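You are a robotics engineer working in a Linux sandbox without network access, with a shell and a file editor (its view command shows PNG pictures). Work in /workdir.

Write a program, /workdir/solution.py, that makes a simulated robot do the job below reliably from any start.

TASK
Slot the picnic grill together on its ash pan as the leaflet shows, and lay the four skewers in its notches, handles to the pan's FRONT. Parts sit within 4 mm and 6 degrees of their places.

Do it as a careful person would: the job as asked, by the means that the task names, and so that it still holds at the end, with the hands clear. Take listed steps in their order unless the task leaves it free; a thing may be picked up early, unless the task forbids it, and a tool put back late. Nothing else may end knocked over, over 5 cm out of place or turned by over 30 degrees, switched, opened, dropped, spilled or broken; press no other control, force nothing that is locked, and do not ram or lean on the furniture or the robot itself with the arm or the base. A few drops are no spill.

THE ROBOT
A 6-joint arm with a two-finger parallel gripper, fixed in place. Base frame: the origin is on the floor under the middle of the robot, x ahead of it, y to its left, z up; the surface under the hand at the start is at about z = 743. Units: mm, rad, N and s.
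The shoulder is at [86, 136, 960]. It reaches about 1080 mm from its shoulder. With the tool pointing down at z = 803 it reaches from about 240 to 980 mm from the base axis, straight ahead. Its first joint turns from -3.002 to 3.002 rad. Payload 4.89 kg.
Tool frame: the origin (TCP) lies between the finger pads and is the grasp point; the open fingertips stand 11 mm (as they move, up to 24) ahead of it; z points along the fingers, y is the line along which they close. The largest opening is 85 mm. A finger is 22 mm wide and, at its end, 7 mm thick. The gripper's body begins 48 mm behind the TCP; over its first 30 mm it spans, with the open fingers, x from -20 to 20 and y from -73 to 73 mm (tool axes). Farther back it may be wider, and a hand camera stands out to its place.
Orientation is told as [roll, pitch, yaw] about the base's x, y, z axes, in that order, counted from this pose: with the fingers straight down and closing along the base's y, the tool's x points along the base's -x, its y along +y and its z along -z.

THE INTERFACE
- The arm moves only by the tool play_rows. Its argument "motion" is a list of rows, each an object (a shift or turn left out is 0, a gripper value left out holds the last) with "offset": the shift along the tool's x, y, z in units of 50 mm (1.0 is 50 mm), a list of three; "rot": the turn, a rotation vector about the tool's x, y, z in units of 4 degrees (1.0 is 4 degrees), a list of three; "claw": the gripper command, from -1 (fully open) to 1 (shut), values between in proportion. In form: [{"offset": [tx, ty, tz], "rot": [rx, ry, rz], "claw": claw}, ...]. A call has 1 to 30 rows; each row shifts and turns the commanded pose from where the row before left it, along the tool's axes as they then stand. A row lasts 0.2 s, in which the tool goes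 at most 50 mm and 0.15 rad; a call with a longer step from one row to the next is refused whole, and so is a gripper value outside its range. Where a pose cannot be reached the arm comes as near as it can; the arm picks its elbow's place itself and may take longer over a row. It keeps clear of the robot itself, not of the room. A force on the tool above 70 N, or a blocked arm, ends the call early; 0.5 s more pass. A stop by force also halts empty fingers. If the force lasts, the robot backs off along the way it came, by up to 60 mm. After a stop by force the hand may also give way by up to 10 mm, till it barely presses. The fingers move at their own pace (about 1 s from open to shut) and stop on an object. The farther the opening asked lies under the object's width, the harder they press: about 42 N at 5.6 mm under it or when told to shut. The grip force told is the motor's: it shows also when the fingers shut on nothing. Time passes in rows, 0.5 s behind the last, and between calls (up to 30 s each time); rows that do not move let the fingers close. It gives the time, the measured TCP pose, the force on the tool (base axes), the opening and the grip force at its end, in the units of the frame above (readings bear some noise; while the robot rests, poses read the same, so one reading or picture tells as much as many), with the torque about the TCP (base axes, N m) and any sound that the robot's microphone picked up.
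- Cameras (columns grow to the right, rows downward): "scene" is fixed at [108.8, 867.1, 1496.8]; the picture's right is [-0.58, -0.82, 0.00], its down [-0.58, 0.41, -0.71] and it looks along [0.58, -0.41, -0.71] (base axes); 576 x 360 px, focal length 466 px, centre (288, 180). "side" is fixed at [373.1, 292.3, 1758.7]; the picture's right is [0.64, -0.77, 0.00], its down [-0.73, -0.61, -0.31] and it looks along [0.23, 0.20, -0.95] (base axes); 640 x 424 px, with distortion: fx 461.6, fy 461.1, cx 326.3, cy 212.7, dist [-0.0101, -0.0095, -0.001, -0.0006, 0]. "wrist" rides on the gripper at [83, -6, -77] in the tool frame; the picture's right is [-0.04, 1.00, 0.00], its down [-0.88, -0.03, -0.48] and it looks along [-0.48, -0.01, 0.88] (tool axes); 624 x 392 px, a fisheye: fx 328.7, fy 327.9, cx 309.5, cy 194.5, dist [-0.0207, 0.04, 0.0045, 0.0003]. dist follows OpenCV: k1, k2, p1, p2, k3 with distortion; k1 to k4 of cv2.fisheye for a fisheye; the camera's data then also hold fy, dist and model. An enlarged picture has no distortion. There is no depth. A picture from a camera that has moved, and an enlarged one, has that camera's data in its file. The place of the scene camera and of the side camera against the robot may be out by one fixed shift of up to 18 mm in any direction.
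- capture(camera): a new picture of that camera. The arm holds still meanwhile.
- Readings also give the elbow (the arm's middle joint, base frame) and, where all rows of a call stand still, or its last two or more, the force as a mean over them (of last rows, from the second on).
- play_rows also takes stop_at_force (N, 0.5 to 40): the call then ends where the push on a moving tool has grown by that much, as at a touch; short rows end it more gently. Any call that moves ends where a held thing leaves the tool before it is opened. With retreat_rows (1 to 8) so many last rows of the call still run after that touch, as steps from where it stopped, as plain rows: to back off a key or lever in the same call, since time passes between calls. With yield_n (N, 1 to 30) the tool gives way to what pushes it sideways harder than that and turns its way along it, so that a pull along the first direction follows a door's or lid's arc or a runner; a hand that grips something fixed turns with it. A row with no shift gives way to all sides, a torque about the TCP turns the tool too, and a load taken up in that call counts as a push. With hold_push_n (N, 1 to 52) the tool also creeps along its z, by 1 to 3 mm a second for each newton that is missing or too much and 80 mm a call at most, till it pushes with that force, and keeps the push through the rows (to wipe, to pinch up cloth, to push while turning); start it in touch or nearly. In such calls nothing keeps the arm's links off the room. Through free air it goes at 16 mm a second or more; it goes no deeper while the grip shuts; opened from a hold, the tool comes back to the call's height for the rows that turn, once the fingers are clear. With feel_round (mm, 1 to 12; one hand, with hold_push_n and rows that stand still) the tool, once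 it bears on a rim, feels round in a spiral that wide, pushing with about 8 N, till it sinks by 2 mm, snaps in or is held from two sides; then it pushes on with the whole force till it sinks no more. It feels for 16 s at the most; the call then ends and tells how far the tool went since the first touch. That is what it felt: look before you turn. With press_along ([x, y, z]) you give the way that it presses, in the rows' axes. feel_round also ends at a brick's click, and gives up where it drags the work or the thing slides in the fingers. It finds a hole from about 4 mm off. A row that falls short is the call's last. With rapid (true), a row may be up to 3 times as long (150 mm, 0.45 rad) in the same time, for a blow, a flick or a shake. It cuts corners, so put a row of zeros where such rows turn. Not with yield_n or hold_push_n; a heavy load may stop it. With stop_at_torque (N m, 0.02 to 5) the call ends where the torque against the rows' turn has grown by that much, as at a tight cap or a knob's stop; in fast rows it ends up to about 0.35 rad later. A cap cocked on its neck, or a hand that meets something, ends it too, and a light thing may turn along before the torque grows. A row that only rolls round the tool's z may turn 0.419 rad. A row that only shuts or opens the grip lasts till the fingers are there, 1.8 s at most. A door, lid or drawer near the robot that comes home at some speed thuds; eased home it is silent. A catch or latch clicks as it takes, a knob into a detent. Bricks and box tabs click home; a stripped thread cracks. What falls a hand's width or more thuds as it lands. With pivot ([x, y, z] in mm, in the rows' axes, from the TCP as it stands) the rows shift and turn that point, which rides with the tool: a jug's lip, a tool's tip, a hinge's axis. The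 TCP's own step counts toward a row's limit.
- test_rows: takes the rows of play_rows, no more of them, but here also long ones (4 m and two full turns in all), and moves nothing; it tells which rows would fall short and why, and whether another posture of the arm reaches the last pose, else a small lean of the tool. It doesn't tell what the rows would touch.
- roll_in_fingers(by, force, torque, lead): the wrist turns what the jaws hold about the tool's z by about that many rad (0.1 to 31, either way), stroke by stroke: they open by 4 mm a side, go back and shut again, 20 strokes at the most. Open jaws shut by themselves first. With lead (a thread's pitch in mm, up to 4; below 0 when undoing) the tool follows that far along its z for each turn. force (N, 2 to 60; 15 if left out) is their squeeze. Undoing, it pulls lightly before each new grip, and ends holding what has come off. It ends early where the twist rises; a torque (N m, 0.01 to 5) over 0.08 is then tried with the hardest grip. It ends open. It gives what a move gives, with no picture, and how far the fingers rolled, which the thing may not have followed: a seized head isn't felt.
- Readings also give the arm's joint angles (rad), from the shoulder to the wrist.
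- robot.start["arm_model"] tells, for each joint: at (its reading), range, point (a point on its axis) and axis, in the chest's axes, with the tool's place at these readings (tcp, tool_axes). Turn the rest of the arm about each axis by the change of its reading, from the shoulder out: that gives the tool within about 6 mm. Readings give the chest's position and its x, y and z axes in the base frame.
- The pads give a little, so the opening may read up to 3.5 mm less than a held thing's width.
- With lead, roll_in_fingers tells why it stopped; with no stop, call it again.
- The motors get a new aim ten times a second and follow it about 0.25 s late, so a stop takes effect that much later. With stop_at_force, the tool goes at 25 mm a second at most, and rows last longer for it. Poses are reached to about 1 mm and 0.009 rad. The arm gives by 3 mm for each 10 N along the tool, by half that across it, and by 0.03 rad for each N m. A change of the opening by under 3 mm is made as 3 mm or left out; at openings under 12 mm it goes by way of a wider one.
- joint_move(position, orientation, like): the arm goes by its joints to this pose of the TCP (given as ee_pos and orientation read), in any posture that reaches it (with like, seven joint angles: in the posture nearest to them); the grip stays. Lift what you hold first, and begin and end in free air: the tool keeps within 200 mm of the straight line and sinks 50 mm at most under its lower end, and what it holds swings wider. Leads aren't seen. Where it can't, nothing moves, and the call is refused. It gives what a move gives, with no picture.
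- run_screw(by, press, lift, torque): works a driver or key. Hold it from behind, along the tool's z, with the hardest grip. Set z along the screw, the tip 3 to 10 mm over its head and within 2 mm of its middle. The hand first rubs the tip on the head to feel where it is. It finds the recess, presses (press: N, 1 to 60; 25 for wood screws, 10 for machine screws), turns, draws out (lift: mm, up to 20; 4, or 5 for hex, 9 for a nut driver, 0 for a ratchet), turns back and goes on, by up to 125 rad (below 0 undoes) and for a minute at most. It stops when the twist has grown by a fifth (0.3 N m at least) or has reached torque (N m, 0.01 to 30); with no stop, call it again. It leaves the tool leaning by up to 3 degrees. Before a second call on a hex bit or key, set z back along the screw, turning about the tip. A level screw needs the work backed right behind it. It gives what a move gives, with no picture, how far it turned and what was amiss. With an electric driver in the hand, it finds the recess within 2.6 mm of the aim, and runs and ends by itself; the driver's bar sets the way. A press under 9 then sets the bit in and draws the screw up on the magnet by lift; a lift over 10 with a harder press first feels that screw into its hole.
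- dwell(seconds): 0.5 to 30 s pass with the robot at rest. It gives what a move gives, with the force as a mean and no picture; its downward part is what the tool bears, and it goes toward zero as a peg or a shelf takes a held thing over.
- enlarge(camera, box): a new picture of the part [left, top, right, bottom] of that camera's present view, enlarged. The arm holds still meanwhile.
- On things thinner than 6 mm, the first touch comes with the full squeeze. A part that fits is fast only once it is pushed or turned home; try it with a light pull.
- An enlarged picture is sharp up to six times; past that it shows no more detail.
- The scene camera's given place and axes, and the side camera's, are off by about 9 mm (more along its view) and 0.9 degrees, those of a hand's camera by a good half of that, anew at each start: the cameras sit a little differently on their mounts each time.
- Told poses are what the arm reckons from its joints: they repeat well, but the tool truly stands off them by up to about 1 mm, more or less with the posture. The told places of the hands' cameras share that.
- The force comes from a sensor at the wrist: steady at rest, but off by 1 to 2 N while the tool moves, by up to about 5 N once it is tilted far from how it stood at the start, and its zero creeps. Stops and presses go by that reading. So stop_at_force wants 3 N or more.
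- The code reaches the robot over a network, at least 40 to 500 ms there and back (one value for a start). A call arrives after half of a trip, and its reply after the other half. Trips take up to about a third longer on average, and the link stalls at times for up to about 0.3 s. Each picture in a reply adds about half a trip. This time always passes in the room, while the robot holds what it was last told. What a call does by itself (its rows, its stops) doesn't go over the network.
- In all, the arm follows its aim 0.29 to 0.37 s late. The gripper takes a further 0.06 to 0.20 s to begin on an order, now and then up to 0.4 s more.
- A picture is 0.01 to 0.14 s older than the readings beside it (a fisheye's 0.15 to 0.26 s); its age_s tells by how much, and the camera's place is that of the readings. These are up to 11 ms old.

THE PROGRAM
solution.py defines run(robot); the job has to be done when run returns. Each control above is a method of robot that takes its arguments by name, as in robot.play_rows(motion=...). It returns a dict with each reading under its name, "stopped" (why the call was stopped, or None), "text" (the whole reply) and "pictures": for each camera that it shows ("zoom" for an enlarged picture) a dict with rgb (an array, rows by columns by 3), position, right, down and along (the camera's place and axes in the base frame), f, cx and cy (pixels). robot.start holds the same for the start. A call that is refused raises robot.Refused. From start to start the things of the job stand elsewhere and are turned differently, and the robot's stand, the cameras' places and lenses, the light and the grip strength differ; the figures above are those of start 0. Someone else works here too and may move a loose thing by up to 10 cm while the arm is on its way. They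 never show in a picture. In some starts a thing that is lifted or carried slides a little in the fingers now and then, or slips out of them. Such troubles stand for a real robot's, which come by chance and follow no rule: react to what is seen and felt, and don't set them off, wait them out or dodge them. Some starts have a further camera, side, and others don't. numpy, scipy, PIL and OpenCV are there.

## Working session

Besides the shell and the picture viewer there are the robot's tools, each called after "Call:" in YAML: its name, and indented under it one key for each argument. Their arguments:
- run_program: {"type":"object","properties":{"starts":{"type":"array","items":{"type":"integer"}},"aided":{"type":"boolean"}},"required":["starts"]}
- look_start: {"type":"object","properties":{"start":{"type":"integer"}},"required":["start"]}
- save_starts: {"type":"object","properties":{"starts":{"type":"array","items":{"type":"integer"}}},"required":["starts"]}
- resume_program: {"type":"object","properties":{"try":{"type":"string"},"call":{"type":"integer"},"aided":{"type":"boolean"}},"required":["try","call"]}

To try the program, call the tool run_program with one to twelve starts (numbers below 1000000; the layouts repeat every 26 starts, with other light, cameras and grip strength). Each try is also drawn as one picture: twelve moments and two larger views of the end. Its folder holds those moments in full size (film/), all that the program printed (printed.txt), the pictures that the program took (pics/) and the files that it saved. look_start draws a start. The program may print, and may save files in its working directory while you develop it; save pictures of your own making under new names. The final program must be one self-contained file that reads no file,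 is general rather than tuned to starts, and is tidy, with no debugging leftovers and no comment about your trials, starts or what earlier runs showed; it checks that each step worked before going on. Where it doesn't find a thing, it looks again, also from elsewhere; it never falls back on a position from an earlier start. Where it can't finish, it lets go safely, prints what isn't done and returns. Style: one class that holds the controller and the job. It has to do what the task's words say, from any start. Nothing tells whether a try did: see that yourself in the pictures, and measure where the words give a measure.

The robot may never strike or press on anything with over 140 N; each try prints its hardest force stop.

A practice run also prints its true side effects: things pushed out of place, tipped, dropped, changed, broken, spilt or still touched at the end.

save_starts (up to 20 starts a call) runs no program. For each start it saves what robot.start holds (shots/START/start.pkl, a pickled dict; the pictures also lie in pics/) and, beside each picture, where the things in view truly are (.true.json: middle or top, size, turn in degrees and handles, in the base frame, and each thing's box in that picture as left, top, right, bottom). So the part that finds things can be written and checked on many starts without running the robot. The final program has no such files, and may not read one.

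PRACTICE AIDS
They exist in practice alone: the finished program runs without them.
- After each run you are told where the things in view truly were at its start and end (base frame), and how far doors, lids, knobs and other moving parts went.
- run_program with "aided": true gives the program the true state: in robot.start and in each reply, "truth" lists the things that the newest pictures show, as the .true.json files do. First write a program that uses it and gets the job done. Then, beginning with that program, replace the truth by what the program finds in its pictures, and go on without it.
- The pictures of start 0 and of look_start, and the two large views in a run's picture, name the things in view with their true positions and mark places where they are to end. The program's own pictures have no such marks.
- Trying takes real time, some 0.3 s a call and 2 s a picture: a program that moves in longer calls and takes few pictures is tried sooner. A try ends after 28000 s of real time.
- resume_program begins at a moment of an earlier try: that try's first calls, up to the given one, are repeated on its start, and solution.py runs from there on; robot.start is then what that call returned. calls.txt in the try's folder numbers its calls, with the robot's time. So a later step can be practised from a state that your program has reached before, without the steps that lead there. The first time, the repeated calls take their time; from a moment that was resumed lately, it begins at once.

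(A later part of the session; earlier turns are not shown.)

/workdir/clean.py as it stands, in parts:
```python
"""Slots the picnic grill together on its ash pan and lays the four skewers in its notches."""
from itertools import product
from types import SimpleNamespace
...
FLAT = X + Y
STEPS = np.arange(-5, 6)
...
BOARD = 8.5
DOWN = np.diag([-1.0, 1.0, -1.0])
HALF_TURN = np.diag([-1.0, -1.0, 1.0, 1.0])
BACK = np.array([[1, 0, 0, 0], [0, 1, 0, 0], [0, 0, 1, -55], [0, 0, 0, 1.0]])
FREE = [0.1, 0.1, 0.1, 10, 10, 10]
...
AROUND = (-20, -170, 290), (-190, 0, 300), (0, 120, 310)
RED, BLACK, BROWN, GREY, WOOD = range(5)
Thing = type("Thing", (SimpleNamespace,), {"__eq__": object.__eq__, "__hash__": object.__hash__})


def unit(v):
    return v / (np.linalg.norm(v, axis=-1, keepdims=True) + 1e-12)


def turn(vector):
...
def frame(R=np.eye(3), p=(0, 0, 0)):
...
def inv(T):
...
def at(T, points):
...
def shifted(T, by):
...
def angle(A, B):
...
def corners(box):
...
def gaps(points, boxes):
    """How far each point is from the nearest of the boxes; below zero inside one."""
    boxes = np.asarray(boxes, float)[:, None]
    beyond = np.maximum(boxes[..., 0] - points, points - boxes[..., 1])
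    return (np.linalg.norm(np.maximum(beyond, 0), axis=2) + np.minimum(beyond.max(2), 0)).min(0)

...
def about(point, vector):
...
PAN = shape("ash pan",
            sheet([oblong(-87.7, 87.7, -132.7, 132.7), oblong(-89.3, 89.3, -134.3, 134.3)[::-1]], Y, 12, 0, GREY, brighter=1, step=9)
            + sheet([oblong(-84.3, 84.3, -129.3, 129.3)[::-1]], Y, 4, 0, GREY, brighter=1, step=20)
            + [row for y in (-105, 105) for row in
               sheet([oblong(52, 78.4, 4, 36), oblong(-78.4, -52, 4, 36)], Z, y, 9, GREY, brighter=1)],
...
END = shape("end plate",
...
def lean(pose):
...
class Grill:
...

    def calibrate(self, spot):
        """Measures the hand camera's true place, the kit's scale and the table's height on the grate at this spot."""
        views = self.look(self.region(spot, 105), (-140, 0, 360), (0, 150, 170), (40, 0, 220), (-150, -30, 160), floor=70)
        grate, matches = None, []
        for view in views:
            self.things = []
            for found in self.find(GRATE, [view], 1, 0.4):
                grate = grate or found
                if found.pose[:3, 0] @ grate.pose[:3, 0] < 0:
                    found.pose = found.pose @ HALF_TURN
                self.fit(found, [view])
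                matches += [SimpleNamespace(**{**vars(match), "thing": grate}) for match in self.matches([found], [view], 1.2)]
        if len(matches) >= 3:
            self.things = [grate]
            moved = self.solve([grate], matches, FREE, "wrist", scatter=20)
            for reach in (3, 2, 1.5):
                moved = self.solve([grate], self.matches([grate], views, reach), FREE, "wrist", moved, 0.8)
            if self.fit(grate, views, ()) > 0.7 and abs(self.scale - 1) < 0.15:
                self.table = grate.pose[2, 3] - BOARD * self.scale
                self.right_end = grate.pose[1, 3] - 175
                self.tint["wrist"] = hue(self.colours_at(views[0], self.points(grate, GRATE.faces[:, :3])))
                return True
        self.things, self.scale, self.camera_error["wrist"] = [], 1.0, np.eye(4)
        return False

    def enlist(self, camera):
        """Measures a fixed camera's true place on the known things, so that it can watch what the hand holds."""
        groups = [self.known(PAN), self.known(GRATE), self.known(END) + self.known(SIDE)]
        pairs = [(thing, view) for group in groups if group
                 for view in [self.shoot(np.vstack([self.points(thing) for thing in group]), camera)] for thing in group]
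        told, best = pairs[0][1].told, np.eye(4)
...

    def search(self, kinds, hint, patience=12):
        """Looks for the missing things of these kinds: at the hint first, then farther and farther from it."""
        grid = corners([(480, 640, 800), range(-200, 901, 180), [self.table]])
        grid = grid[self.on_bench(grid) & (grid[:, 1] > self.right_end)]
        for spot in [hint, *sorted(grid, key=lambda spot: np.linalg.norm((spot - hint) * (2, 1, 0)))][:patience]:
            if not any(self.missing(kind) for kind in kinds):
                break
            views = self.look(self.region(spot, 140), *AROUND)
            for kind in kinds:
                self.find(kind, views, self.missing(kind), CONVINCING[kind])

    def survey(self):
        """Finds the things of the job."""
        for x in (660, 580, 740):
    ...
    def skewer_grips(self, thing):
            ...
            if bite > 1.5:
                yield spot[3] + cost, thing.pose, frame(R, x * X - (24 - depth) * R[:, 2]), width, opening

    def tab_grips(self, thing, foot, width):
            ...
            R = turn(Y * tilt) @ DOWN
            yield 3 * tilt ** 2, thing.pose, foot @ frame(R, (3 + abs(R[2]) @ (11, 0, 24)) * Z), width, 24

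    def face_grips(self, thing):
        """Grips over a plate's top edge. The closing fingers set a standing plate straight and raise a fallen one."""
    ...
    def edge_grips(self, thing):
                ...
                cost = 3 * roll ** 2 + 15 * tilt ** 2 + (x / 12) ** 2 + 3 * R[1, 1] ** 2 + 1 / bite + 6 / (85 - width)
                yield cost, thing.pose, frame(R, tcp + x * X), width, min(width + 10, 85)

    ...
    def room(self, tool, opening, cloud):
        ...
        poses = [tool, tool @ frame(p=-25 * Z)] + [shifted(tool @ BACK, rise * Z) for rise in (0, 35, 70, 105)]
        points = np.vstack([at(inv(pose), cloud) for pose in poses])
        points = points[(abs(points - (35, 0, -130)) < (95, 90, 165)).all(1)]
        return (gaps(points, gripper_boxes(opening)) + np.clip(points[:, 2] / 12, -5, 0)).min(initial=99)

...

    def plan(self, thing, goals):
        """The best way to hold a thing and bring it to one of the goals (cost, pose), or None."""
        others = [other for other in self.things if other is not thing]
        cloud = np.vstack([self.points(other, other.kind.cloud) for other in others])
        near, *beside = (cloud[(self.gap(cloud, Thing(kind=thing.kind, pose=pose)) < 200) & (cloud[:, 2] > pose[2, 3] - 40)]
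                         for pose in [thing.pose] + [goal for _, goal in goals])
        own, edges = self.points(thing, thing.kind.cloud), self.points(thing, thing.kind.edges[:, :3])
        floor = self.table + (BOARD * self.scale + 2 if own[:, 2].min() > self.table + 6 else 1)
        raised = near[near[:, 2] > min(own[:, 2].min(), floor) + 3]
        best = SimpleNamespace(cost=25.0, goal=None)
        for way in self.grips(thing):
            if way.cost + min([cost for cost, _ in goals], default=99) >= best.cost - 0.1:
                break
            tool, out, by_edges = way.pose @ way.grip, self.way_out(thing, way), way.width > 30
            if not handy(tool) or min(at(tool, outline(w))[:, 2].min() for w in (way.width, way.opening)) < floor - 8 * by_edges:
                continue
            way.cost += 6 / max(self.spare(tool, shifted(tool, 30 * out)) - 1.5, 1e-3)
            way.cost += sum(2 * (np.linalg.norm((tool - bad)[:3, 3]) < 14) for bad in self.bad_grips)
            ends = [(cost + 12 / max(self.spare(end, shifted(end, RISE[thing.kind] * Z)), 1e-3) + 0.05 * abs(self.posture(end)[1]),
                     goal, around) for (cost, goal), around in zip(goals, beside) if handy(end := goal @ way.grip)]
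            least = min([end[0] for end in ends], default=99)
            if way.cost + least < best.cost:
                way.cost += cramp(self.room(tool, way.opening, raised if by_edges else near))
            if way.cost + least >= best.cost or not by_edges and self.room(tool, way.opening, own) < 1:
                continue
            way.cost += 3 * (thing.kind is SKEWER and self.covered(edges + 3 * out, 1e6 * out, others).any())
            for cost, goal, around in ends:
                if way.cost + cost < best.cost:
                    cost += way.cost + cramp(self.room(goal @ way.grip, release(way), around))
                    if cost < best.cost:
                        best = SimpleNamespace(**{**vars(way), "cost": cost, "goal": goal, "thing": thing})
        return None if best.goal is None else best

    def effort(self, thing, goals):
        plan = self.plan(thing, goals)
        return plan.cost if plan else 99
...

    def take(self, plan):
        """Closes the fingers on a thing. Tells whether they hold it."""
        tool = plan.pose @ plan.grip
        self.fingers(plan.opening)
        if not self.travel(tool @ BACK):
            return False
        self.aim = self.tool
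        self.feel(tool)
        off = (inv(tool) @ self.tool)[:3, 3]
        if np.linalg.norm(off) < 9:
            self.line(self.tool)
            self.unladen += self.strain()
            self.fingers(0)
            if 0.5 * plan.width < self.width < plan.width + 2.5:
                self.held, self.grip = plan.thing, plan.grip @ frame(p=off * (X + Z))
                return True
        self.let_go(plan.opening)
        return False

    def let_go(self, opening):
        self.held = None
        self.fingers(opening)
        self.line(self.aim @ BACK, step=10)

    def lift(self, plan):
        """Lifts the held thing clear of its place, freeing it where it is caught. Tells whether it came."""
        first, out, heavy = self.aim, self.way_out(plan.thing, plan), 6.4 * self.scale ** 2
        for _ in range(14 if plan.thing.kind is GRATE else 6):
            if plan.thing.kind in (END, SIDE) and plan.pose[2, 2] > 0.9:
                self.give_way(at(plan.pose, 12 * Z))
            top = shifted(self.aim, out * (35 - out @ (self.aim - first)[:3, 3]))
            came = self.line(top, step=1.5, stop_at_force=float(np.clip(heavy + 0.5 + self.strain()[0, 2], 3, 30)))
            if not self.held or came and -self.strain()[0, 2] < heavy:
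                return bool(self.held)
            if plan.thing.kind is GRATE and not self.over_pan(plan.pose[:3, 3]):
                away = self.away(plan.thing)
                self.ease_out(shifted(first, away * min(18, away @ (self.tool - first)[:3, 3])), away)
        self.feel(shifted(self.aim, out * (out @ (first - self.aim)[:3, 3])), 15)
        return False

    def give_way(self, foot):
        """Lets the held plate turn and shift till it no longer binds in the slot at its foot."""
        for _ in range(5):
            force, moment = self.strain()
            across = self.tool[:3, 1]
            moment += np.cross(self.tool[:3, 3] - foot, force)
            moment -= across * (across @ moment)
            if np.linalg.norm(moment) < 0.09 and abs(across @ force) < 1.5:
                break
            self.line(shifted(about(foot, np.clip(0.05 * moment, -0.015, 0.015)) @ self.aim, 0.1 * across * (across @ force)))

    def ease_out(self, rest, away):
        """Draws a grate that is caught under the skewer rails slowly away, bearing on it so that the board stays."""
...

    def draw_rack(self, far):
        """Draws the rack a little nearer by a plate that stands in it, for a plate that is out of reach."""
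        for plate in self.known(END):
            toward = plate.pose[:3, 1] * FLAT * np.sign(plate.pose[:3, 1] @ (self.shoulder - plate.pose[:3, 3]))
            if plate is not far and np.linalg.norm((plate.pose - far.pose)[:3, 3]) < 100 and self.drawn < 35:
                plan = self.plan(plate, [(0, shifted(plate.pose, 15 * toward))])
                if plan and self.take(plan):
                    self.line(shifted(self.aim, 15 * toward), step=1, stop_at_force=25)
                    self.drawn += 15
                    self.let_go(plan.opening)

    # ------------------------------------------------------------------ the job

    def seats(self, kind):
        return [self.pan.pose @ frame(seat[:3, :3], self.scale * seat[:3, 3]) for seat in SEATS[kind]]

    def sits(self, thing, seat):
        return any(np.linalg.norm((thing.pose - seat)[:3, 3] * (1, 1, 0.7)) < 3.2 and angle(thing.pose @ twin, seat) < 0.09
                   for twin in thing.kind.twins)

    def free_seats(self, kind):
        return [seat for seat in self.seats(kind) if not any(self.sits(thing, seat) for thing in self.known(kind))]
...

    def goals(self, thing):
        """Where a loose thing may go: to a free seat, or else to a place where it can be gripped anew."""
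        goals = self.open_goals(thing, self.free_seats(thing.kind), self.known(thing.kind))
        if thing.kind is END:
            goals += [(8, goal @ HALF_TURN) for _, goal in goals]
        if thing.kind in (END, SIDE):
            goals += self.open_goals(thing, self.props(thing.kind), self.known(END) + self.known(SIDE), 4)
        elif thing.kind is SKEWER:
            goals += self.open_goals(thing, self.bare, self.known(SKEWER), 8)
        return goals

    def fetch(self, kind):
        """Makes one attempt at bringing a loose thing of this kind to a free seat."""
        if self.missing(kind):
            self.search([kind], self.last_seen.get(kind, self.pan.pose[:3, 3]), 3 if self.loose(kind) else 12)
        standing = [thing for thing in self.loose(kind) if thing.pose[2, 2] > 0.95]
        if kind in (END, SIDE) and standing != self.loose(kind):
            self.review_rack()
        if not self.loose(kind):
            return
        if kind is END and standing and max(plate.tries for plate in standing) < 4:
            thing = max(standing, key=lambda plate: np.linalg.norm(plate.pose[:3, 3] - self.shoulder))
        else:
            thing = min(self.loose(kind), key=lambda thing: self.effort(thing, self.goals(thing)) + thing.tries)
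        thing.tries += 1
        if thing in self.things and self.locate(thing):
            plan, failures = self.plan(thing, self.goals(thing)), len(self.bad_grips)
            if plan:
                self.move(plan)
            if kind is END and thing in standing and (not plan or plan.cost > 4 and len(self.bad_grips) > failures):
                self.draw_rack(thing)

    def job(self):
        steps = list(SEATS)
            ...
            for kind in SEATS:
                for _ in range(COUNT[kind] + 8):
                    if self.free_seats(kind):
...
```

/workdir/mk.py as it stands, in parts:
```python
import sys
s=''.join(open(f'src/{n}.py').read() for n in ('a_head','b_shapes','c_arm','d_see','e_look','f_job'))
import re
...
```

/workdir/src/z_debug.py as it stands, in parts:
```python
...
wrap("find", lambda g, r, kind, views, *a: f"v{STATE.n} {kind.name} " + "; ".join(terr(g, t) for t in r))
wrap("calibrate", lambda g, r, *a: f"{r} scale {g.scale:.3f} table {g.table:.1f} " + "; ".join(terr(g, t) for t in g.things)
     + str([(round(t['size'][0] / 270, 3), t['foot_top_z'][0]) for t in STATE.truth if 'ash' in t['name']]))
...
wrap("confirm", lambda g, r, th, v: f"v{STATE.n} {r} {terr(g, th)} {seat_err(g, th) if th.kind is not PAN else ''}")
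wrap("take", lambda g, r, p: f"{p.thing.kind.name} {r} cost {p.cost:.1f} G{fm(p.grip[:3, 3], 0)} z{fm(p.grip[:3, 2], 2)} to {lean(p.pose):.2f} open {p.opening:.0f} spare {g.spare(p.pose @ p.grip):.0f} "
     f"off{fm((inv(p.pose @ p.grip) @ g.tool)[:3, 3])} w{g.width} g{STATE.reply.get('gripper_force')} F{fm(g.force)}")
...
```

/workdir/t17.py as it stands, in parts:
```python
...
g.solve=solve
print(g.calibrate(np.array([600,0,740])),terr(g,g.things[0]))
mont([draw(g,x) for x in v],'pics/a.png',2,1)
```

```bash
cd /workdir && cp -r src src_ctx4 && python3 - <<'E'
from ed import *
# ---- calibration on grate and plates together
method('e_look','calibrate','''
    def calibrate(self, spot):
        """Measures the hand camera's true place roughly on the grate at this spot. Gives the views, if they served."""
        views = self.look(self.region(spot, 105), (-140, 0, 360), (0, 150, 170), (40, 0, 220), (-150, -30, 160), floor=70)
        grate, matches = None, []
        for view in views:
            self.things = []
            for found in self.find(GRATE, [view], 1, 0.4):
                grate = grate or found
                if found.pose[:3, 0] @ grate.pose[:3, 0] < 0:
                    found.pose = found.pose @ HALF_TURN
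                self.fit(found, [view])
                matches += [SimpleNamespace(**{**vars(match), "thing": grate}) for match in self.matches([found], [view], 1.2)]
        if len(matches) >= 3:
            self.things = [grate]
            self.adjust({grate: views}, self.solve([grate], matches, FREE, "wrist", scatter=20))
            if self.fit(grate, views, ()) > 0.7 and abs(self.scale - 1) < 0.15:
                self.right_end = grate.pose[1, 3] - 175
                self.tint["wrist"] = hue(self.colours_at(views[0], self.points(grate, GRATE.faces[:, :3])))
                return {grate: views}
        self.things, self.scale, self.camera_error["wrist"] = [], 1.0, np.eye(4)
        return {}

    def adjust(self, sightings, moved=0.0):
        """Refines the hand camera's place, the kit's scale and the table's height on things, each with its views."""
        for reach in (3, 2, 1.5):
            matches = [match for thing, views in sightings.items() for match in self.matches([thing], views, reach)]
            moved = self.solve(list(sightings), matches, FREE, "wrist", moved, 0.8)
        self.table = self.known(GRATE)[0].pose[2, 3] - BOARD * self.scale
''')
method('e_look','search','''
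    def search(self, kinds, hint, patience=12):
        """Looks for the missing things of these kinds, farther and farther from the hint. Gives each find with its views."""
        grid, sightings = corners([(480, 640, 800), range(-200, 901, 180), [self.table]]), {}
        grid = grid[self.on_bench(grid) & (grid[:, 1] > self.right_end)]
        for spot in [hint, *sorted(grid, key=lambda spot: np.linalg.norm((spot - hint) * (2, 1, 0)))][:patience]:
            if not any(self.missing(kind) for kind in kinds):
                break
            views = self.look(self.region(spot, 140), *AROUND)
            for kind in kinds:
                sightings.update(dict.fromkeys(self.find(kind, views, self.missing(kind), CONVINCING[kind]), views))
        return sightings
''')
method('e_look','survey','''
    def find_kit(self):
        """Finds the grate, the pan and the plates, and calibrates the hand's camera on them."""
        for x in (660, 580, 740):
            views = [self.look(self.region((x, y), 280), (-140, 0, 480))[0] for y in (600, 300, 0)]
            grates = self.find(GRATE, views[1:], 1, 0.3)
            if grates and (sightings := self.calibrate(grates[0].pose[:3, 3])):
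                break
        else:
            raise RuntimeError("the grate wasn't found")
        spot = self.things[0].pose[:3, 3]
        for kinds in ([PAN], [SIDE, END]):
            spot = spot + 330 * Y
            for rough in self.find(kinds[0], views, 1, 0.25):
                self.things.remove(rough)
                spot = rough.pose[:3, 3] + (END in kinds) * 70 * Y
            sightings.update(self.search(kinds, spot, 4 if self.pan else 12))
            if not self.known(PAN):
                raise RuntimeError("the ash pan wasn't found")
            self.pan = self.known(PAN)[0]
        self.last_seen = dict.fromkeys((RACK, END, SIDE), spot)
        views = sightings.pop(self.pan)
        self.adjust(sightings)
        self.pan.pose[2, 3] = self.table
        self.fit(self.pan, views, (2, 1.5))

    def survey(self):
        """Finds the things of the job."""
        self.find_kit()
        grate, = self.known(GRATE)
        self.last_seen[SKEWER] = grate.pose[:3, 3] - 135 * self.away(grate)
        self.search([SKEWER], self.last_seen[SKEWER], 2)
        self.find_bare()
        self.find_front()
        self.travel(self.home)
        for camera in sorted(self.lenses.keys() - {"wrist"}):
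            self.enlist(camera)
''')
# ---- grips
sub('f_job','''yield spot[3] + cost, thing.pose, frame(R, x * X - (24 - depth) * R[:, 2]), width, opening''',
 '''yield Way(spot[3] + cost, frame(R, x * X - (24 - depth) * R[:, 2]), width, opening, thing.pose, thing.pose)''',
 '''yield 3 * tilt ** 2, thing.pose, foot @ frame(R, (3 + abs(R[2]) @ (11, 0, 24)) * Z), width, 24''',
 '''yield Way(3 * tilt ** 2, foot @ frame(R, (3 + abs(R[2]) @ (11, 0, 24)) * Z), width, 24, thing.pose, thing.pose)''',
 '''yield cost, thing.pose, frame(R, tcp + x * X), width, min(width + 10, 85)''',
 '''yield Way(cost, frame(R, tcp + x * X), width, min(width + 10, 85), thing.pose, thing.pose)''')
method('f_job','face_grips','''
    def face_grips(self, thing, foot, spots):
        """Grips on a plate's faces, at these spots of the edge that lies opposite the foot.

        On their way from the entry to the grip, the fingers set a standing plate straight and raise a fallen one.
        """
        base, top = thing.pose @ foot, self.scale * thing.kind.corners[:, 2].max()
        now = lean(base)
        standing = abs(now) < 0.17
        for to in STEPS[3:8] * 0.045 if standing else {np.clip(now, -most, most) for most in (0.6, 0.75, 0.9, 1.0)}:
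            tip = to - now
            extra = 5 * tip ** 2 + standing * (30 * to ** 2 + 500 * max(0, abs(to) - abs(now)) ** 2)
            for x, bite, tilt in product(spots, (52, 44, 37, 31, 23, 17), STEPS * 0.18) if abs(tip) < 0.85 else ():
                cost = extra + (x / 22) ** 2 * (foot[2, 2] > 0) + tilt ** 2 + 90 / bite - 90 / 52
                yield Way(cost, foot @ frame(turn(Y * tilt) @ DOWN, (x, 0, top + 24 - bite)), 2 * self.scale,
                          max(22, 14 + bite * abs(np.tan(tip))),
                          base @ about((top - bite / 2) * Z, tip * X) @ inv(foot), base @ frame(turn(tip * X)) @ inv(foot))
''')
method('f_job','grips','''
    def upside_down(self, kind):
        return about(self.scale * kind.middle, np.pi * Y)

    def grips(self, thing):
        """The ways to hold a thing, the cheapest first."""
        s = self.scale
        if thing.kind is SKEWER:
            ways = [*self.skewer_grips(thing)]
        elif thing.kind is GRATE:
            ways = [*self.tab_grips(thing, frame(p=2 * s * Z), 4 * s)]
        else:
            legs = (-62 * s, 62 * s) if thing.kind is END else (0, -25, 25)
            ways = [*self.face_grips(thing, frame(), STEPS * 10), *self.face_grips(thing, self.upside_down(thing.kind), legs),
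                    *self.edge_grips(thing)]
        if thing.kind is END:
            ways += self.tab_grips(thing, frame(turn(X * np.pi / 2), (0, -s, 54 * s)), 2 * s)
        return [way._replace(grip=way.grip @ spin) for way in sorted(ways, key=lambda way: way.cost) for spin in (frame(), HALF_TURN)]
''')
method('f_job','plan','''
    def plan(self, thing, goals):
        """The best way to hold a thing and bring it to one of the goals (cost, pose), or None."""
        others = [other for other in self.things if other is not thing]
        cloud = np.vstack([self.points(other, other.kind.cloud) for other in others])
        near, *beside = (cloud[(self.gap(cloud, Thing(kind=thing.kind, pose=pose)) < 200) & (cloud[:, 2] > pose[2, 3] - 130)]
                         for pose in [thing.pose] + [goal for _, goal in goals])
        own, edges = self.points(thing, thing.kind.cloud), self.points(thing, thing.kind.edges[:, :3])
        floor = self.table + (BOARD * self.scale + 2 if own[:, 2].min() > self.table + 6 else 1)
        raised = near[near[:, 2] > min(own[:, 2].min(), floor) + 3]
        best = SimpleNamespace(cost=30.0, goal=None)
        for way in self.grips(thing):
            if way.cost + min([cost for cost, _ in goals], default=99) >= best.cost - 0.1:
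                break
            entry, tool, out, by_edges = way.entry @ way.grip, way.pose @ way.grip, self.way_out(thing, way), way.width > 30
            lowest = min(at(tool, outline(way.width))[:, 2].min(), at(entry, outline(way.opening))[:, 2].min())
            if not handy(tool) or lowest < floor - 8 * by_edges:
                continue
            cost = way.cost + 6 / max(self.spare(entry, tool, shifted(tool, 30 * out)) - 1.5, 1e-3)
            cost += sum(2 * (np.linalg.norm((tool - bad)[:3, 3]) < 14) for bad in self.bad_grips)
            ends = [(more + 12 / max(self.spare(end, shifted(end, RISE[thing.kind] * Z)), 1e-3) + 0.05 * abs(self.posture(end)[1]),
                     goal, around) for (more, goal), around in zip(goals, beside)
                    if cost + more < best.cost and handy(end := goal @ way.grip)]
            least = min([end[0] for end in ends], default=99)
            if cost + least >= best.cost or not by_edges and self.room(entry, way.opening, own) < 1:
                continue
            cost += cramp(self.room(entry, way.opening, raised if by_edges else near))
            cost += 3 * (thing.kind is SKEWER and self.covered(edges + 3 * out, 1e6 * out, others).any())
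            for more, goal, around in ends:
                if cost + more < best.cost:
                    more += cramp(self.room(goal @ way.grip, release(way), around))
                    if cost + more < best.cost:
                        best = SimpleNamespace(**way._replace(cost=cost + more)._asdict(), goal=goal, thing=thing)
        return None if best.goal is None else best
''')
method('f_job','take','''
    def take(self, plan):
        """Closes the fingers on a thing. Tells whether they hold it."""
        entry = plan.entry @ plan.grip
        self.fingers(plan.opening)
        if not self.travel(entry @ BACK):
            return False
        self.aim = self.tool
        self.feel(entry)
        off = (inv(entry) @ self.tool)[:3, 3]
        if np.linalg.norm(off) < 9:
            self.line(self.tool)
            self.unladen += self.strain()
            if np.linalg.norm((plan.pose @ plan.grip - entry)[:3, 3]) > 2:
                self.feel(plan.pose @ plan.grip @ frame(p=off * (X + Z)))
            self.fingers(0)
            if 0.5 * plan.width < self.width < plan.width + 2.5:
                self.held, self.grip = plan.thing, plan.grip @ frame(p=off * (X + Z))
                return True
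        self.let_go(plan.opening)
        return False
''')
method('f_job','lift','''
    def lift(self, plan):
        """Lifts the held thing clear of its place, freeing it where it is caught. Tells whether it came."""
        first, out, heavy = self.aim, self.way_out(plan.thing, plan), 6.4 * self.scale ** 2
        for _ in range(14 if plan.thing.kind is GRATE else 6):
            if plan.thing.kind in (END, SIDE) and plan.pose[2, 2] > 0.9:
                self.give_way(at(plan.pose, 12 * Z))
            top = shifted(self.aim, out * (35 - out @ (self.aim - first)[:3, 3]))
            came = self.line(top, step=1.5, stop_at_force=float(np.clip(heavy + 0.5 + self.strain()[0, 2], 3, 30)))
            if not self.held or came and -self.strain()[0, 2] < heavy:
                return bool(self.held)
            if plan.thing.kind is GRATE and not self.over_pan(plan.pose[:3, 3]):
                away = self.away(plan.thing)
                self.ease_out(shifted(first, away * min(14, away @ (self.tool - first)[:3, 3])), away)
        self.feel(shifted(self.aim, out * (out @ (first - self.aim)[:3, 3])), 15)
        return False
''')
method('f_job','give_way','''
    def give_way(self, foot):
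        """Lets the held plate turn and shift till it no longer binds in the slot at its foot."""
        for _ in range(4):
            force, moment = self.strain()
            across = self.tool[:3, 1]
            moment += np.cross(self.tool[:3, 3] - foot, force) / 1000
            moment -= across * (across @ moment)
            if np.linalg.norm(moment) < 0.15 and abs(across @ force) < 2:
                break
            self.line(shifted(about(foot, 0.025 * moment) @ self.aim, 0.05 * across * (across @ force)))
''')
method('f_job','ease_out','''
    def shift_grip(self, pose):
        self.fingers(14)
        self.line(pose)
        self.fingers(0)

    def ease_out(self, rest, away):
        """Draws a grate that is caught under the skewer rails slowly away, bearing on its tab so that the board stays."""
        self.line(rest, step=2)
        self.shift_grip(shifted(rest, 11 * Z))
        for seconds in [0.5] * 4 + [15] * 16:
            lack = np.clip(0.25 * (self.strain(seconds)[0] - 28 * Z + 12 * away * (seconds > 1)), -4, 4)
            if away @ (self.tool - rest)[:3, 3] > 15 or not self.line(shifted(self.aim, away * (away @ lack) + Z * lack), step=1):
                break
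        self.line(self.tool, step=2)
        self.shift_grip(shifted(rest, (self.tool - rest)[:3, 3] * FLAT))
''')
method('f_job','draw_rack','''
    def draw_rack(self, far):
        """Draws the rack a little nearer by a plate that stands in it, for a plate that is hard to reach."""
        self.drawn += 15
        for plate in self.known(END):
            if plate is not far and np.linalg.norm((plate.pose - far.pose)[:3, 3]) < 100 and self.locate(plate):
                toward = plate.pose[:3, 1] * FLAT * np.sign(plate.pose[:3, 1] @ (self.shoulder - plate.pose[:3, 3]))
                plan = self.plan(plate, [(0, shifted(plate.pose, 15 * toward))])
                if plan and self.take(plan):
                    self.line(shifted(self.aim, 15 * toward), step=1, stop_at_force=25)
                    self.let_go(plan.opening)
                    self.review_rack()
                break
''')
method('f_job','sits','''
    def sits(self, thing, seat):
        return any(np.linalg.norm((thing.pose - seat)[:3, 3] * (1, 1, 0.6)) < 3.4 and angle(thing.pose @ twin, seat) < 0.09
                   for twin in thing.kind.twins)
''')
method('f_job','props','''
    def props(self, kind, slopes):
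        """Where a plate can be laid on the rack, its foot against one pair of blocks and its top raised by the next."""
        places = []
        for rack, y, side, slope in product(self.known(RACK), (0, 65, -65), (1, -1), slopes):
            ahead = rack.pose[:3, 0 if kind is END else 1] * side
            foot = self.points(rack, (0, y, 12)) + self.scale * (43 if kind is END else 15) * ahead
            if ahead[0] > -0.5 and self.wrist(foot + 60 * Z, unit(ahead - Z))[0] > 30:
                up, along = np.sin(slope) * Z - np.cos(slope) * ahead, np.cross(Z, ahead)
                places.append(frame(np.stack([along, np.cross(up, along), up], 1), foot))
        return places
''')
method('f_job','goals','''
    def goals(self, thing):
        """Where a loose thing may go: to a free seat, or else to a place where it can be gripped anew."""
        kind, plates = thing.kind, self.known(END) + self.known(SIDE)
        goals = self.open_goals(thing, self.free_seats(kind), self.known(kind))
        if kind in (END, SIDE):
            goals += self.open_goals(thing, self.props(kind, (0.25, 0.1) if kind is END else (0.55, 0.4)), plates, 5)
            goals += [(cost + (8 if goal[2, 2] > 0.9 else 0), goal @ HALF_TURN) for cost, goal in goals if kind is END]
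            goals += self.open_goals(thing, [prop @ self.upside_down(kind) for prop in self.props(kind, [0.58])], plates, 12)
        elif kind is SKEWER:
            goals += self.open_goals(thing, self.bare, self.known(SKEWER), 8)
        return goals
''')
method('f_job','fetch','''
    def fetch(self, kind):
        """Makes one attempt at bringing a loose thing of this kind to a free seat."""
        if self.missing(kind):
            self.search([kind], self.last_seen[kind], 2 if self.loose(kind) else 12)
        standing = [thing for thing in self.loose(kind) if thing.pose[2, 2] > 0.95]
        if kind in (END, SIDE) and standing != self.loose(kind):
            self.review_rack()
        if not self.loose(kind):
            return
        if kind is END and standing and max(plate.tries for plate in standing) < 6:
            thing = max(standing, key=lambda plate: np.linalg.norm(plate.pose[:3, 3] - self.shoulder))
        else:
            thing = min(self.loose(kind), key=lambda thing: self.effort(thing, self.goals(thing)) + thing.tries)
        thing.tries += 1
        if thing in self.things and self.locate(thing) and thing in self.loose(kind):
            plan = self.plan(thing, self.goals(thing))
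            if kind is END and len(standing) == 2 and not (plan and plan.cost < 5) and self.drawn < (30 if thing.tries < 4 else 45):
                self.draw_rack(thing)
            elif plan:
                self.move(plan)
''')
sub('f_job','range(COUNT[kind] + 8)','range(COUNT[kind] + 12)')
sub('a_head','from itertools import product','from collections import namedtuple\nfrom itertools import product',
'''"__hash__": object.__hash__})
''','''"__hash__": object.__hash__})

# A way to hold a thing. The grip is the tool's pose in the thing's frame. The hand comes in as if the thing
# were at the entry, and holds it once it is at the pose.
Way = namedtuple("Way", "cost grip width opening entry pose")
''')
sub('z_debug','''f"{r} scale''','''f"{bool(r)} scale''', '''to {lean(p.pose):.2f} open''','''lean {lean(p.thing.pose):.2f} to {lean(p.pose):.2f} goal {lean(p.goal):.2f} open''')
E
python3 mk.py && cat > t19.py <<'E'
from r import *
def show(run,n,kind):
    g,v=load(run,n)
    for th in g.loose(kind):
        t=time.time(); p=g.plan(th,g.goals(th)); print(run,n,terr(g,th),len(g.known(RACK)),'%.1fs'%(time.time()-t),p and (round(p.cost,1),fm(p.grip[:3,3],0),fm(p.grip[:3,2],2),round(lean(th.pose),2),round(lean(p.pose),2),round(p.opening),fm((p.pose@p.grip)[:3,2],2),'goal',round(lean(p.goal),2),fm(p.goal[:3,3],0)))
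        k=0
        while p and p.goal[2,2]<0.9 and k<3:
            th.pose=p.goal; k+=1; t=time.time(); p=g.plan(th,g.goals(th)); print('    then','%.1fs'%(time.time()-t),p and (round(p.cost,1),fm(p.grip[:3,3],0),fm(p.grip[:3,2],2),round(lean(p.pose),2),round(p.opening),fm((p.pose@p.grip)[:3,2],2),'goal',round(lean(p.goal),2),fm(p.goal[:3,3],0)))
if __name__=='__main__':
  show('018_start22',52,END); show('018_start4',66,SIDE); show('018_start4',80,SIDE); show('018_start0',26,END); show('018_start1',26,END); show('018_start14',26,END)
E
python3 t19.py
```

```text
018_start22 52 end s0.00 t143/143 e[0.2 0.3 -0.5] y0.3 1 1.9s None
018_start4 66 sid s0.00 t91/90 e[0.3 -0.2 -0.4] y-0.1 1 1.5s (np.float64(8.9), '[3 3 38]', '[-0.24 -0.93 -0.29]', np.float64(1.59), np.float64(1.59), 82, '[0.22 -0.31 -0.92]', 'goal', np.float64(1.17), '[691 574 740]')
    then 6.6s (np.float64(6.8), '[0 -2 36]', '[0.00 -0.92 -0.39]', np.float64(1.17), 79, '[0.00 0.00 -1.00]', 'goal', np.float64(1.17), '[696 643 740]')
    then 1.2s (np.float64(4.0), '[0 0 75]', '[0.00 0.00 -1.00]', np.float64(0.6), 29, '[0.04 0.56 -0.83]', 'goal', np.float64(0.0), '[588 329 789]')
018_start4 80 sid s0.00 t90/90 e[-0.2 0.0 -0.4] y-0.9 1 0.8s (np.float64(13.1), '[0 -11 37]', '[0.00 1.00 0.00]', np.float64(-1.57), np.float64(-1.57), 84, '[0.00 0.00 -1.00]', 'goal', np.float64(-1.17), '[691 574 741]')
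    then 7.0s (np.float64(6.8), '[0 2 36]', '[0.00 0.92 -0.39]', np.float64(-1.17), 79, '[0.00 0.00 -1.00]', 'goal', np.float64(-1.17), '[695 643 741]')
    then 1.2s (np.float64(4.0), '[0 0 75]', '[0.00 0.00 -1.00]', np.float64(-0.6), 29, '[0.04 0.56 -0.83]', 'goal', np.float64(0.0), '[588 329 789]')
018_start0 26 end s0.00 t5/5 e[-0.7 0.3 -2.0] y0.6 0 0.4s (np.float64(1.5), '[10 0 98]', '[-0.35 0.00 -0.94]', np.float64(0.08), np.float64(-0.04), 22, '[0.34 0.09 -0.94]', 'goal', np.float64(-0.0), '[708 343 746]')
018_start0 26 end s0.00 t5/5 e[-0.6 -0.1 -1.4] y0.6 0 1.0s (np.float64(4.6), '[20 0 119]', '[-0.66 0.00 -0.75]', np.float64(0.08), np.float64(-0.09), 22, '[0.64 0.15 -0.75]', 'goal', np.float64(-0.0), '[708 343 746]')
018_start1 26 end s0.00 t2/1 e[7.9 13.6 -0.6] y-1.1 0 1.9s (np.float64(3.0), '[0 0 119]', '[0.35 0.00 -0.94]', np.float64(0.03), np.float64(0.05), 22, '[0.35 0.04 -0.93]', 'goal', np.float64(0.0), '[629 517 741]')
018_start1 26 end s0.00 t4/2 e[4.2 1.2 5.2] y-0.2 0 1.1s (np.float64(4.0), '[0 0 119]', '[0.66 0.00 -0.75]', np.float64(0.07), np.float64(0.09), 22, '[0.67 0.07 -0.74]', 'goal', np.float64(0.0), '[629 517 741]')
018_start14 26 end s0.00 t1/1 e[-1.1 -0.2 -1.0] y0.9 0 1.1s None
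018_start14 26 end s0.00 t1/1 e[-0.4 -0.2 -1.4] y0.9 0 0.3s (np.float64(1.3), '[-10 0 95]', '[0.35 0.00 -0.94]', np.float64(0.02), np.float64(0.04), 22, '[0.35 -0.04 -0.93]', 'goal', np.float64(-0.0), '[679 435 745]')
```

```bash
cd /workdir && python3 - <<'E'
from ed import *
method('f_job','props','''
    def props(self, kind, slope):
        """Where a plate can be laid on the rack, its foot against one pair of blocks and its top raised by the next."""
        for rack, y, side in product(self.known(RACK), (0, 65, -65), (1, -1)):
            ahead = rack.pose[:3, 0 if kind is END else 1] * side
            up, along = np.sin(slope) * Z - np.cos(slope) * ahead, np.cross(Z, ahead)
            if ahead[0] > -0.5:
                yield frame(np.stack([along, np.cross(up, along), up], 1),
                            self.points(rack, (0, y, 12)) + self.scale * (43 if kind is END else 15) * ahead)
''')
method('f_job','goals','''
    def goals(self, thing):
        """Where a loose thing may go: to a free seat, or else to a place where it can be gripped anew."""
        kind, pose, plates = thing.kind, thing.pose, self.known(END) + self.known(SIDE)
        seats, stops = self.open_goals(thing, self.free_seats(kind), self.known(kind)), []
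        if kind is SKEWER:
            stops = self.open_goals(thing, self.bare, self.known(SKEWER), 8)
        elif kind in (END, SIDE) and pose[2, 2] < 0.95:
            for thing.pose in self.props(kind, 0.25 if kind is END else 0.55):
                places = [thing.pose @ frame(turn(X * flatter)) @ face for flatter in (0, 0.15) for face in (frame(), HALF_TURN)]
                stops += self.open_goals(thing, places, plates, 4 + self.effort(thing, seats))
            thing.pose = pose
            stops += self.open_goals(thing, [prop @ self.upside_down(kind) for prop in self.props(kind, 0.58)], plates, 16)
        elif kind is END:
            stops = [(8, seat @ HALF_TURN) for _, seat in seats]
        return seats + stops
''')
E
python3 mk.py && cat > t20.py <<'E'
from t19 import *
show('018_start22',52,END); show('018_start4',66,SIDE)
g,v=load('018_start22',52); th=g.loose(END)[0]; G=g.goals(th); print([(round(c,1),round(lean(p),2),fm(p[:3,3],0)) for c,p in G]); print(th.pose.round(2))
print([terr(g,t) for t in g.things])
own=g.points(th,END.cloud)
for w in [w for w in g.grips(th) if handy(w.pose@w.grip)][:8:2]: print(round(w.cost,1),fm(w.grip[:3,3]),fm((w.pose@w.grip)[:3,2],2),g.spare(w.pose@w.grip),g.room(w.entry@w.grip,w.opening,own),[(handy(p@w.grip),round(g.spare(p@w.grip))) for c,p in G if c>15])
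E
python3 t20.py
```

```text
018_start22 52 end s0.00 t143/143 e[0.2 0.3 -0.5] y0.3 1 2.7s None
018_start4 66 sid s0.00 t91/90 e[0.3 -0.2 -0.4] y-0.1 1 37.0s (np.float64(10.4), '[3 3 38]', '[-0.24 -0.93 -0.29]', np.float64(1.59), np.float64(1.59), 82, '[0.22 -0.31 -0.92]', 'goal', np.float64(1.02), '[689 543 740]')
    then 24.5s (np.float64(2.6), '[0 0 67]', '[-0.51 0.00 -0.86]', np.float64(0.6), 28, '[0.48 -0.52 -0.71]', 'goal', np.float64(0.0), '[588 329 789]')
[(0.0, np.float64(-0.0), '[590 205 750]'), (np.float64(7.2), np.float64(-1.32), '[679 675 756]'), (np.float64(7.4), np.float64(1.32), '[679 675 756]'), (np.float64(7.7), np.float64(-1.17), '[679 675 756]'), (np.float64(7.9), np.float64(1.17), '[679 675 756]'), (16.7, np.float64(-2.15), '[576 686 824]')]
[[ 1.0000e+00 -8.0000e-02  6.0000e-02  6.0595e+02]
 [-1.0000e-01 -7.9000e-01  6.0000e-01  4.9191e+02]
 [ 0.0000e+00 -6.1000e-01 -7.9000e-01  8.5323e+02]
 [ 0.0000e+00  0.0000e+00  0.0000e+00  1.0000e+00]]
['gra s0.00 t2/1 e[0.4 -0.4 0.7] y-0.4', 'ash s0.00 t0/0 e[0.7 0.0 0.8] y0.1', 'sid s0.00 t0/0 e[0.7 -0.3 -0.3] y0.2', 'sid s0.00 t2/2 e[-0.4 0.6 -0.5] y0.2', 'end s0.00 t1/1 e[0.4 0.5 -0.1] y0.1', 'ske s0.00 t0/0 e[0.7 0.5 1.0] y-0.3', 'ske s0.00 t0/0 e[0.0 0.1 1.0] y-0.3', 'ske s0.00 t0/0 e[0.3 -0.2 1.1] y-0.3', 'ske s0.00 t0/0 e[0.3 -0.2 0.9] y-0.3', 'end s0.00 t143/143 e[0.2 0.3 -0.5] y0.3', 'pla s0.00 t0/0 e[1.1 0.4 -0.0] y0.3']
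0.0 [63.5 0.0 28.0] [0.06 0.60 -0.79] 229.5564615751756 3.106267622084444 [(np.True_, 180)]
0.0 [-63.5 0.0 28.0] [0.06 0.60 -0.79] 327.0333843797524 3.1062676220844248 [(np.True_, 65)]
0.0 [0.0 -28.0 55.3] [-0.08 -0.79 -0.61] -40.39537942864547 3.709195022934022 [(np.True_, -64)]
0.0 [63.5 0.0 28.0] [0.06 0.56 -0.83] 220.50457759969663 2.3997003945741984 [(np.True_, 180)]
```

```bash
cd /workdir && python3 - <<'E'
from ed import *
sub('f_job','for most in (0.6, 0.75, 0.9, 1.0)}','for most in (0.3, 0.6, 0.8, 1.0)}')
E
python3 mk.py && cat > t20.py <<'E'
from t19 import *
import cProfile,pstats
show('018_start22',52,END)
cProfile.run("show('018_start4',66,SIDE)",'/tmp/p'); pstats.Stats('/tmp/p').sort_stats('cumtime').print_stats(14)
E
python3 t20.py | cut -c1-200
```

```text
018_start22 52 end s0.00 t143/143 e[0.2 0.3 -0.5] y0.3 1 2.2s (np.float64(18.1), '[-63 0 20]', '[0.18 0.00 0.98]', np.float64(-2.49), np.float64(-2.84), 30, '[0.21 0.27 -0.94]', 'goal', np.float64(-2.
    then 1.6s (np.float64(17.2), '[-63 0 28]', '[0.18 0.00 0.98]', np.float64(-2.15), 22, '[0.80 -0.26 -0.54]', 'goal', np.float64(-2.15), '[576 686 824]')
    then 1.6s (np.float64(17.2), '[-63 0 28]', '[0.18 0.00 0.98]', np.float64(-2.15), 22, '[0.80 -0.26 -0.54]', 'goal', np.float64(-2.15), '[576 686 824]')
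    then 1.6s (np.float64(17.2), '[-63 0 28]', '[0.18 0.00 0.98]', np.float64(-2.15), 22, '[0.80 -0.26 -0.54]', 'goal', np.float64(-2.15), '[576 686 824]')
018_start4 66 sid s0.00 t91/90 e[0.3 -0.2 -0.4] y-0.1 1 40.7s (np.float64(10.4), '[3 3 38]', '[-0.24 -0.93 -0.29]', np.float64(1.59), np.float64(1.59), 82, '[0.22 -0.31 -0.92]', 'goal', np.float64(1.0
    then 24.4s (np.float64(2.6), '[0 0 67]', '[-0.51 0.00 -0.86]', np.float64(0.6), 28, '[0.48 -0.52 -0.71]', 'goal', np.float64(0.0), '[588 329 789]')
Mon Jan  4 18:01:38 2027    /tmp/p

         11628503 function calls (11499678 primitive calls) in 65.160 seconds

   Ordered by: cumulative time
   List reduced from 220 to 14 due to restriction <14>

   ncalls  tottime  percall  cumtime  percall filename:lineno(function)
        1    0.000    0.000   65.170   65.170 {built-in method builtins.exec}
        1    0.000    0.000   65.170   65.170 <string>:1(<module>)
        1    0.001    0.001   65.169   65.169 /workdir/t19.py:2(show)
       14    0.769    0.055   65.079    4.649 <string>:1029(plan)
     9712    6.343    0.001   53.722    0.006 <string>:1016(room)
        2    0.001    0.000   45.449   22.724 <string>:1241(goals)
       12    0.005    0.000   45.414    3.785 <string>:1063(effort)
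    10056    6.592    0.001   35.004    0.003 <string>:67(gaps)
   283412   34.123    0.000   34.123    0.000 {method 'reduce' of 'numpy.ufunc' objects}
    20866    0.024    0.000   19.336    0.001 {method 'max' of 'numpy.ndarray' objects}
     9712    0.020    0.000    6.696    0.001 {method 'all' of 'numpy.ndarray' objects}
```

```bash
cd /workdir && python3 - <<'E'
from ed import *
sub('b_shapes','''    boxes = np.asarray(boxes, float)[:, None]
    beyond = np.maximum(boxes[..., 0] - points, points - boxes[..., 1])
    return (np.linalg.norm(np.maximum(beyond, 0), axis=2) + np.minimum(beyond.max(2), 0)).min(0)''',
'''    (low, high), points = np.array(boxes, np.float32).T[..., None].copy(), points.T[:, None].astype(np.float32, order="C")
    beyond = np.maximum(low - points, points - high)
    return (np.sqrt((np.maximum(beyond, 0) ** 2).sum(0)) + np.minimum(beyond.max(0), 0)).min(0)''')
sub('f_job','''        points = np.vstack([at(inv(pose), cloud) for pose in poses])
        points = points[(abs(points - (35, 0, -130)) < (95, 90, 165)).all(1)]
''','''        points = np.vstack([at(inv(pose), cloud) for pose in poses])
        points = points[(abs(points[:, 0] - 35) < 95) & (abs(points[:, 1]) < 90) & (points[:, 2] < 35)]
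''',
'def face_grips(self, thing, foot, spots):','def face_grips(self, thing, foot, top, spots, width):',
'''at these spots of the edge that lies opposite the foot.''','''at these spots of the edge that lies top mm up from the foot's frame.''',
'''        base, top = thing.pose @ foot, self.scale * thing.kind.corners[:, 2].max()
''','''        base = thing.pose @ foot
''',
'(x / 22) ** 2 * (foot[2, 2] > 0)','min(4, (x / 22) ** 2)',
'''top + 24 - bite)), 2 * self.scale,
                          max(22, 14 + bite * abs(np.tan(tip))),''','''top + 24 - bite)), width,
                          width + max(20, 12 + bite * abs(np.tan(tip))),''',
'''            legs = (-62 * s, 62 * s) if thing.kind is END else (0, -25, 25)
            ways = [*self.face_grips(thing, frame(), STEPS * 10), *self.face_grips(thing, self.upside_down(thing.kind), legs),
                    *self.edge_grips(thing)]
        if thing.kind is END:
''','''            top, legs = s * thing.kind.corners[:, 2].max(), (-62 * s, 62 * s) if thing.kind is END else (0, -25, 25)
            ways = [*self.face_grips(thing, frame(), top, STEPS * 10, 2 * s), *self.edge_grips(thing),
                    *self.face_grips(thing, self.upside_down(thing.kind), top, legs, 2 * s)]
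        if thing.kind is END:
            ways += self.face_grips(thing, shifted(self.upside_down(END), -6.5 * s * Y), 83 * s, [0], 15 * s)
''')
E
python3 mk.py && python3 t20.py | cut -c1-200 | head -24
```

```text
018_start22 52 end s0.00 t143/143 e[0.2 0.3 -0.5] y0.3 1 1.7s (np.float64(22.1), '[-63 0 20]', '[0.18 0.00 0.98]', np.float64(-2.49), np.float64(-2.84), 30, '[0.21 0.27 -0.94]', 'goal', np.float64(-2.
    then 1.4s (np.float64(18.0), '[0 -30 55]', '[-0.43 0.90 -0.00]', np.float64(-2.15), 24, '[-0.45 0.48 -0.75]', 'goal', np.float64(-2.15), '[576 686 824]')
    then 1.3s (np.float64(18.0), '[0 -30 55]', '[-0.43 0.90 -0.00]', np.float64(-2.15), 24, '[-0.45 0.48 -0.75]', 'goal', np.float64(-2.15), '[576 686 824]')
    then 1.3s (np.float64(18.0), '[0 -30 55]', '[-0.43 0.90 -0.00]', np.float64(-2.15), 24, '[-0.45 0.48 -0.75]', 'goal', np.float64(-2.15), '[576 686 824]')
018_start4 66 sid s0.00 t91/90 e[0.3 -0.2 -0.4] y-0.1 1 12.4s (np.float64(10.4), '[3 3 38]', '[-0.24 -0.93 -0.29]', np.float64(1.59), np.float64(1.59), 82, '[0.22 -0.31 -0.92]', 'goal', np.float64(1.0
    then 8.0s (np.float64(2.6), '[0 0 67]', '[-0.51 0.00 -0.86]', np.float64(0.6), 28, '[0.48 -0.52 -0.71]', 'goal', np.float64(0.0), '[588 329 789]')
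Mon Jan  4 18:02:19 2027    /tmp/p

         11902663 function calls (11769866 primitive calls) in 20.427 seconds

   Ordered by: cumulative time
   List reduced from 220 to 14 due to restriction <14>

   ncalls  tottime  percall  cumtime  percall filename:lineno(function)
        1    0.000    0.000   20.436   20.436 {built-in method builtins.exec}
        1    0.001    0.001   20.436   20.436 <string>:1(<module>)
        1    0.001    0.001   20.436   20.436 /workdir/t19.py:2(show)
       14    0.581    0.041   20.353    1.454 <string>:1030(plan)
        2    0.000    0.000   15.471    7.735 <string>:1242(goals)
       12    0.006    0.000   15.454    1.288 <string>:1064(effort)
    10142    1.882    0.000    9.969    0.001 <string>:1017(room)
   140957    4.223    0.000    4.246    0.000 <string>:51(at)
    79512    0.324    0.000    3.623    0.000 <string>:212(outline)
       14    0.145    0.010    2.721    0.194 <string>:1001(grips)
```

```bash
cd /workdir && cat > x_short.py <<'E'

Grill.make_room = lambda g: None
Grill.find_bare = lambda g: None
_search = Grill.search
Grill.search = lambda g, kinds, *a: {} if kinds == [SKEWER] else _search(g, kinds, *a)
_fetch = Grill.fetch
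FETCH = Thing(n=0)
def fetch(g, kind):
    FETCH.n += 1
    if kind is GRATE or FETCH.n > 15: raise RuntimeError("short")
    return _fetch(g, kind)
Grill.fetch = fetch
E
python3 mk.py x_drop.py x_short.py
```

```text
(no output)
```

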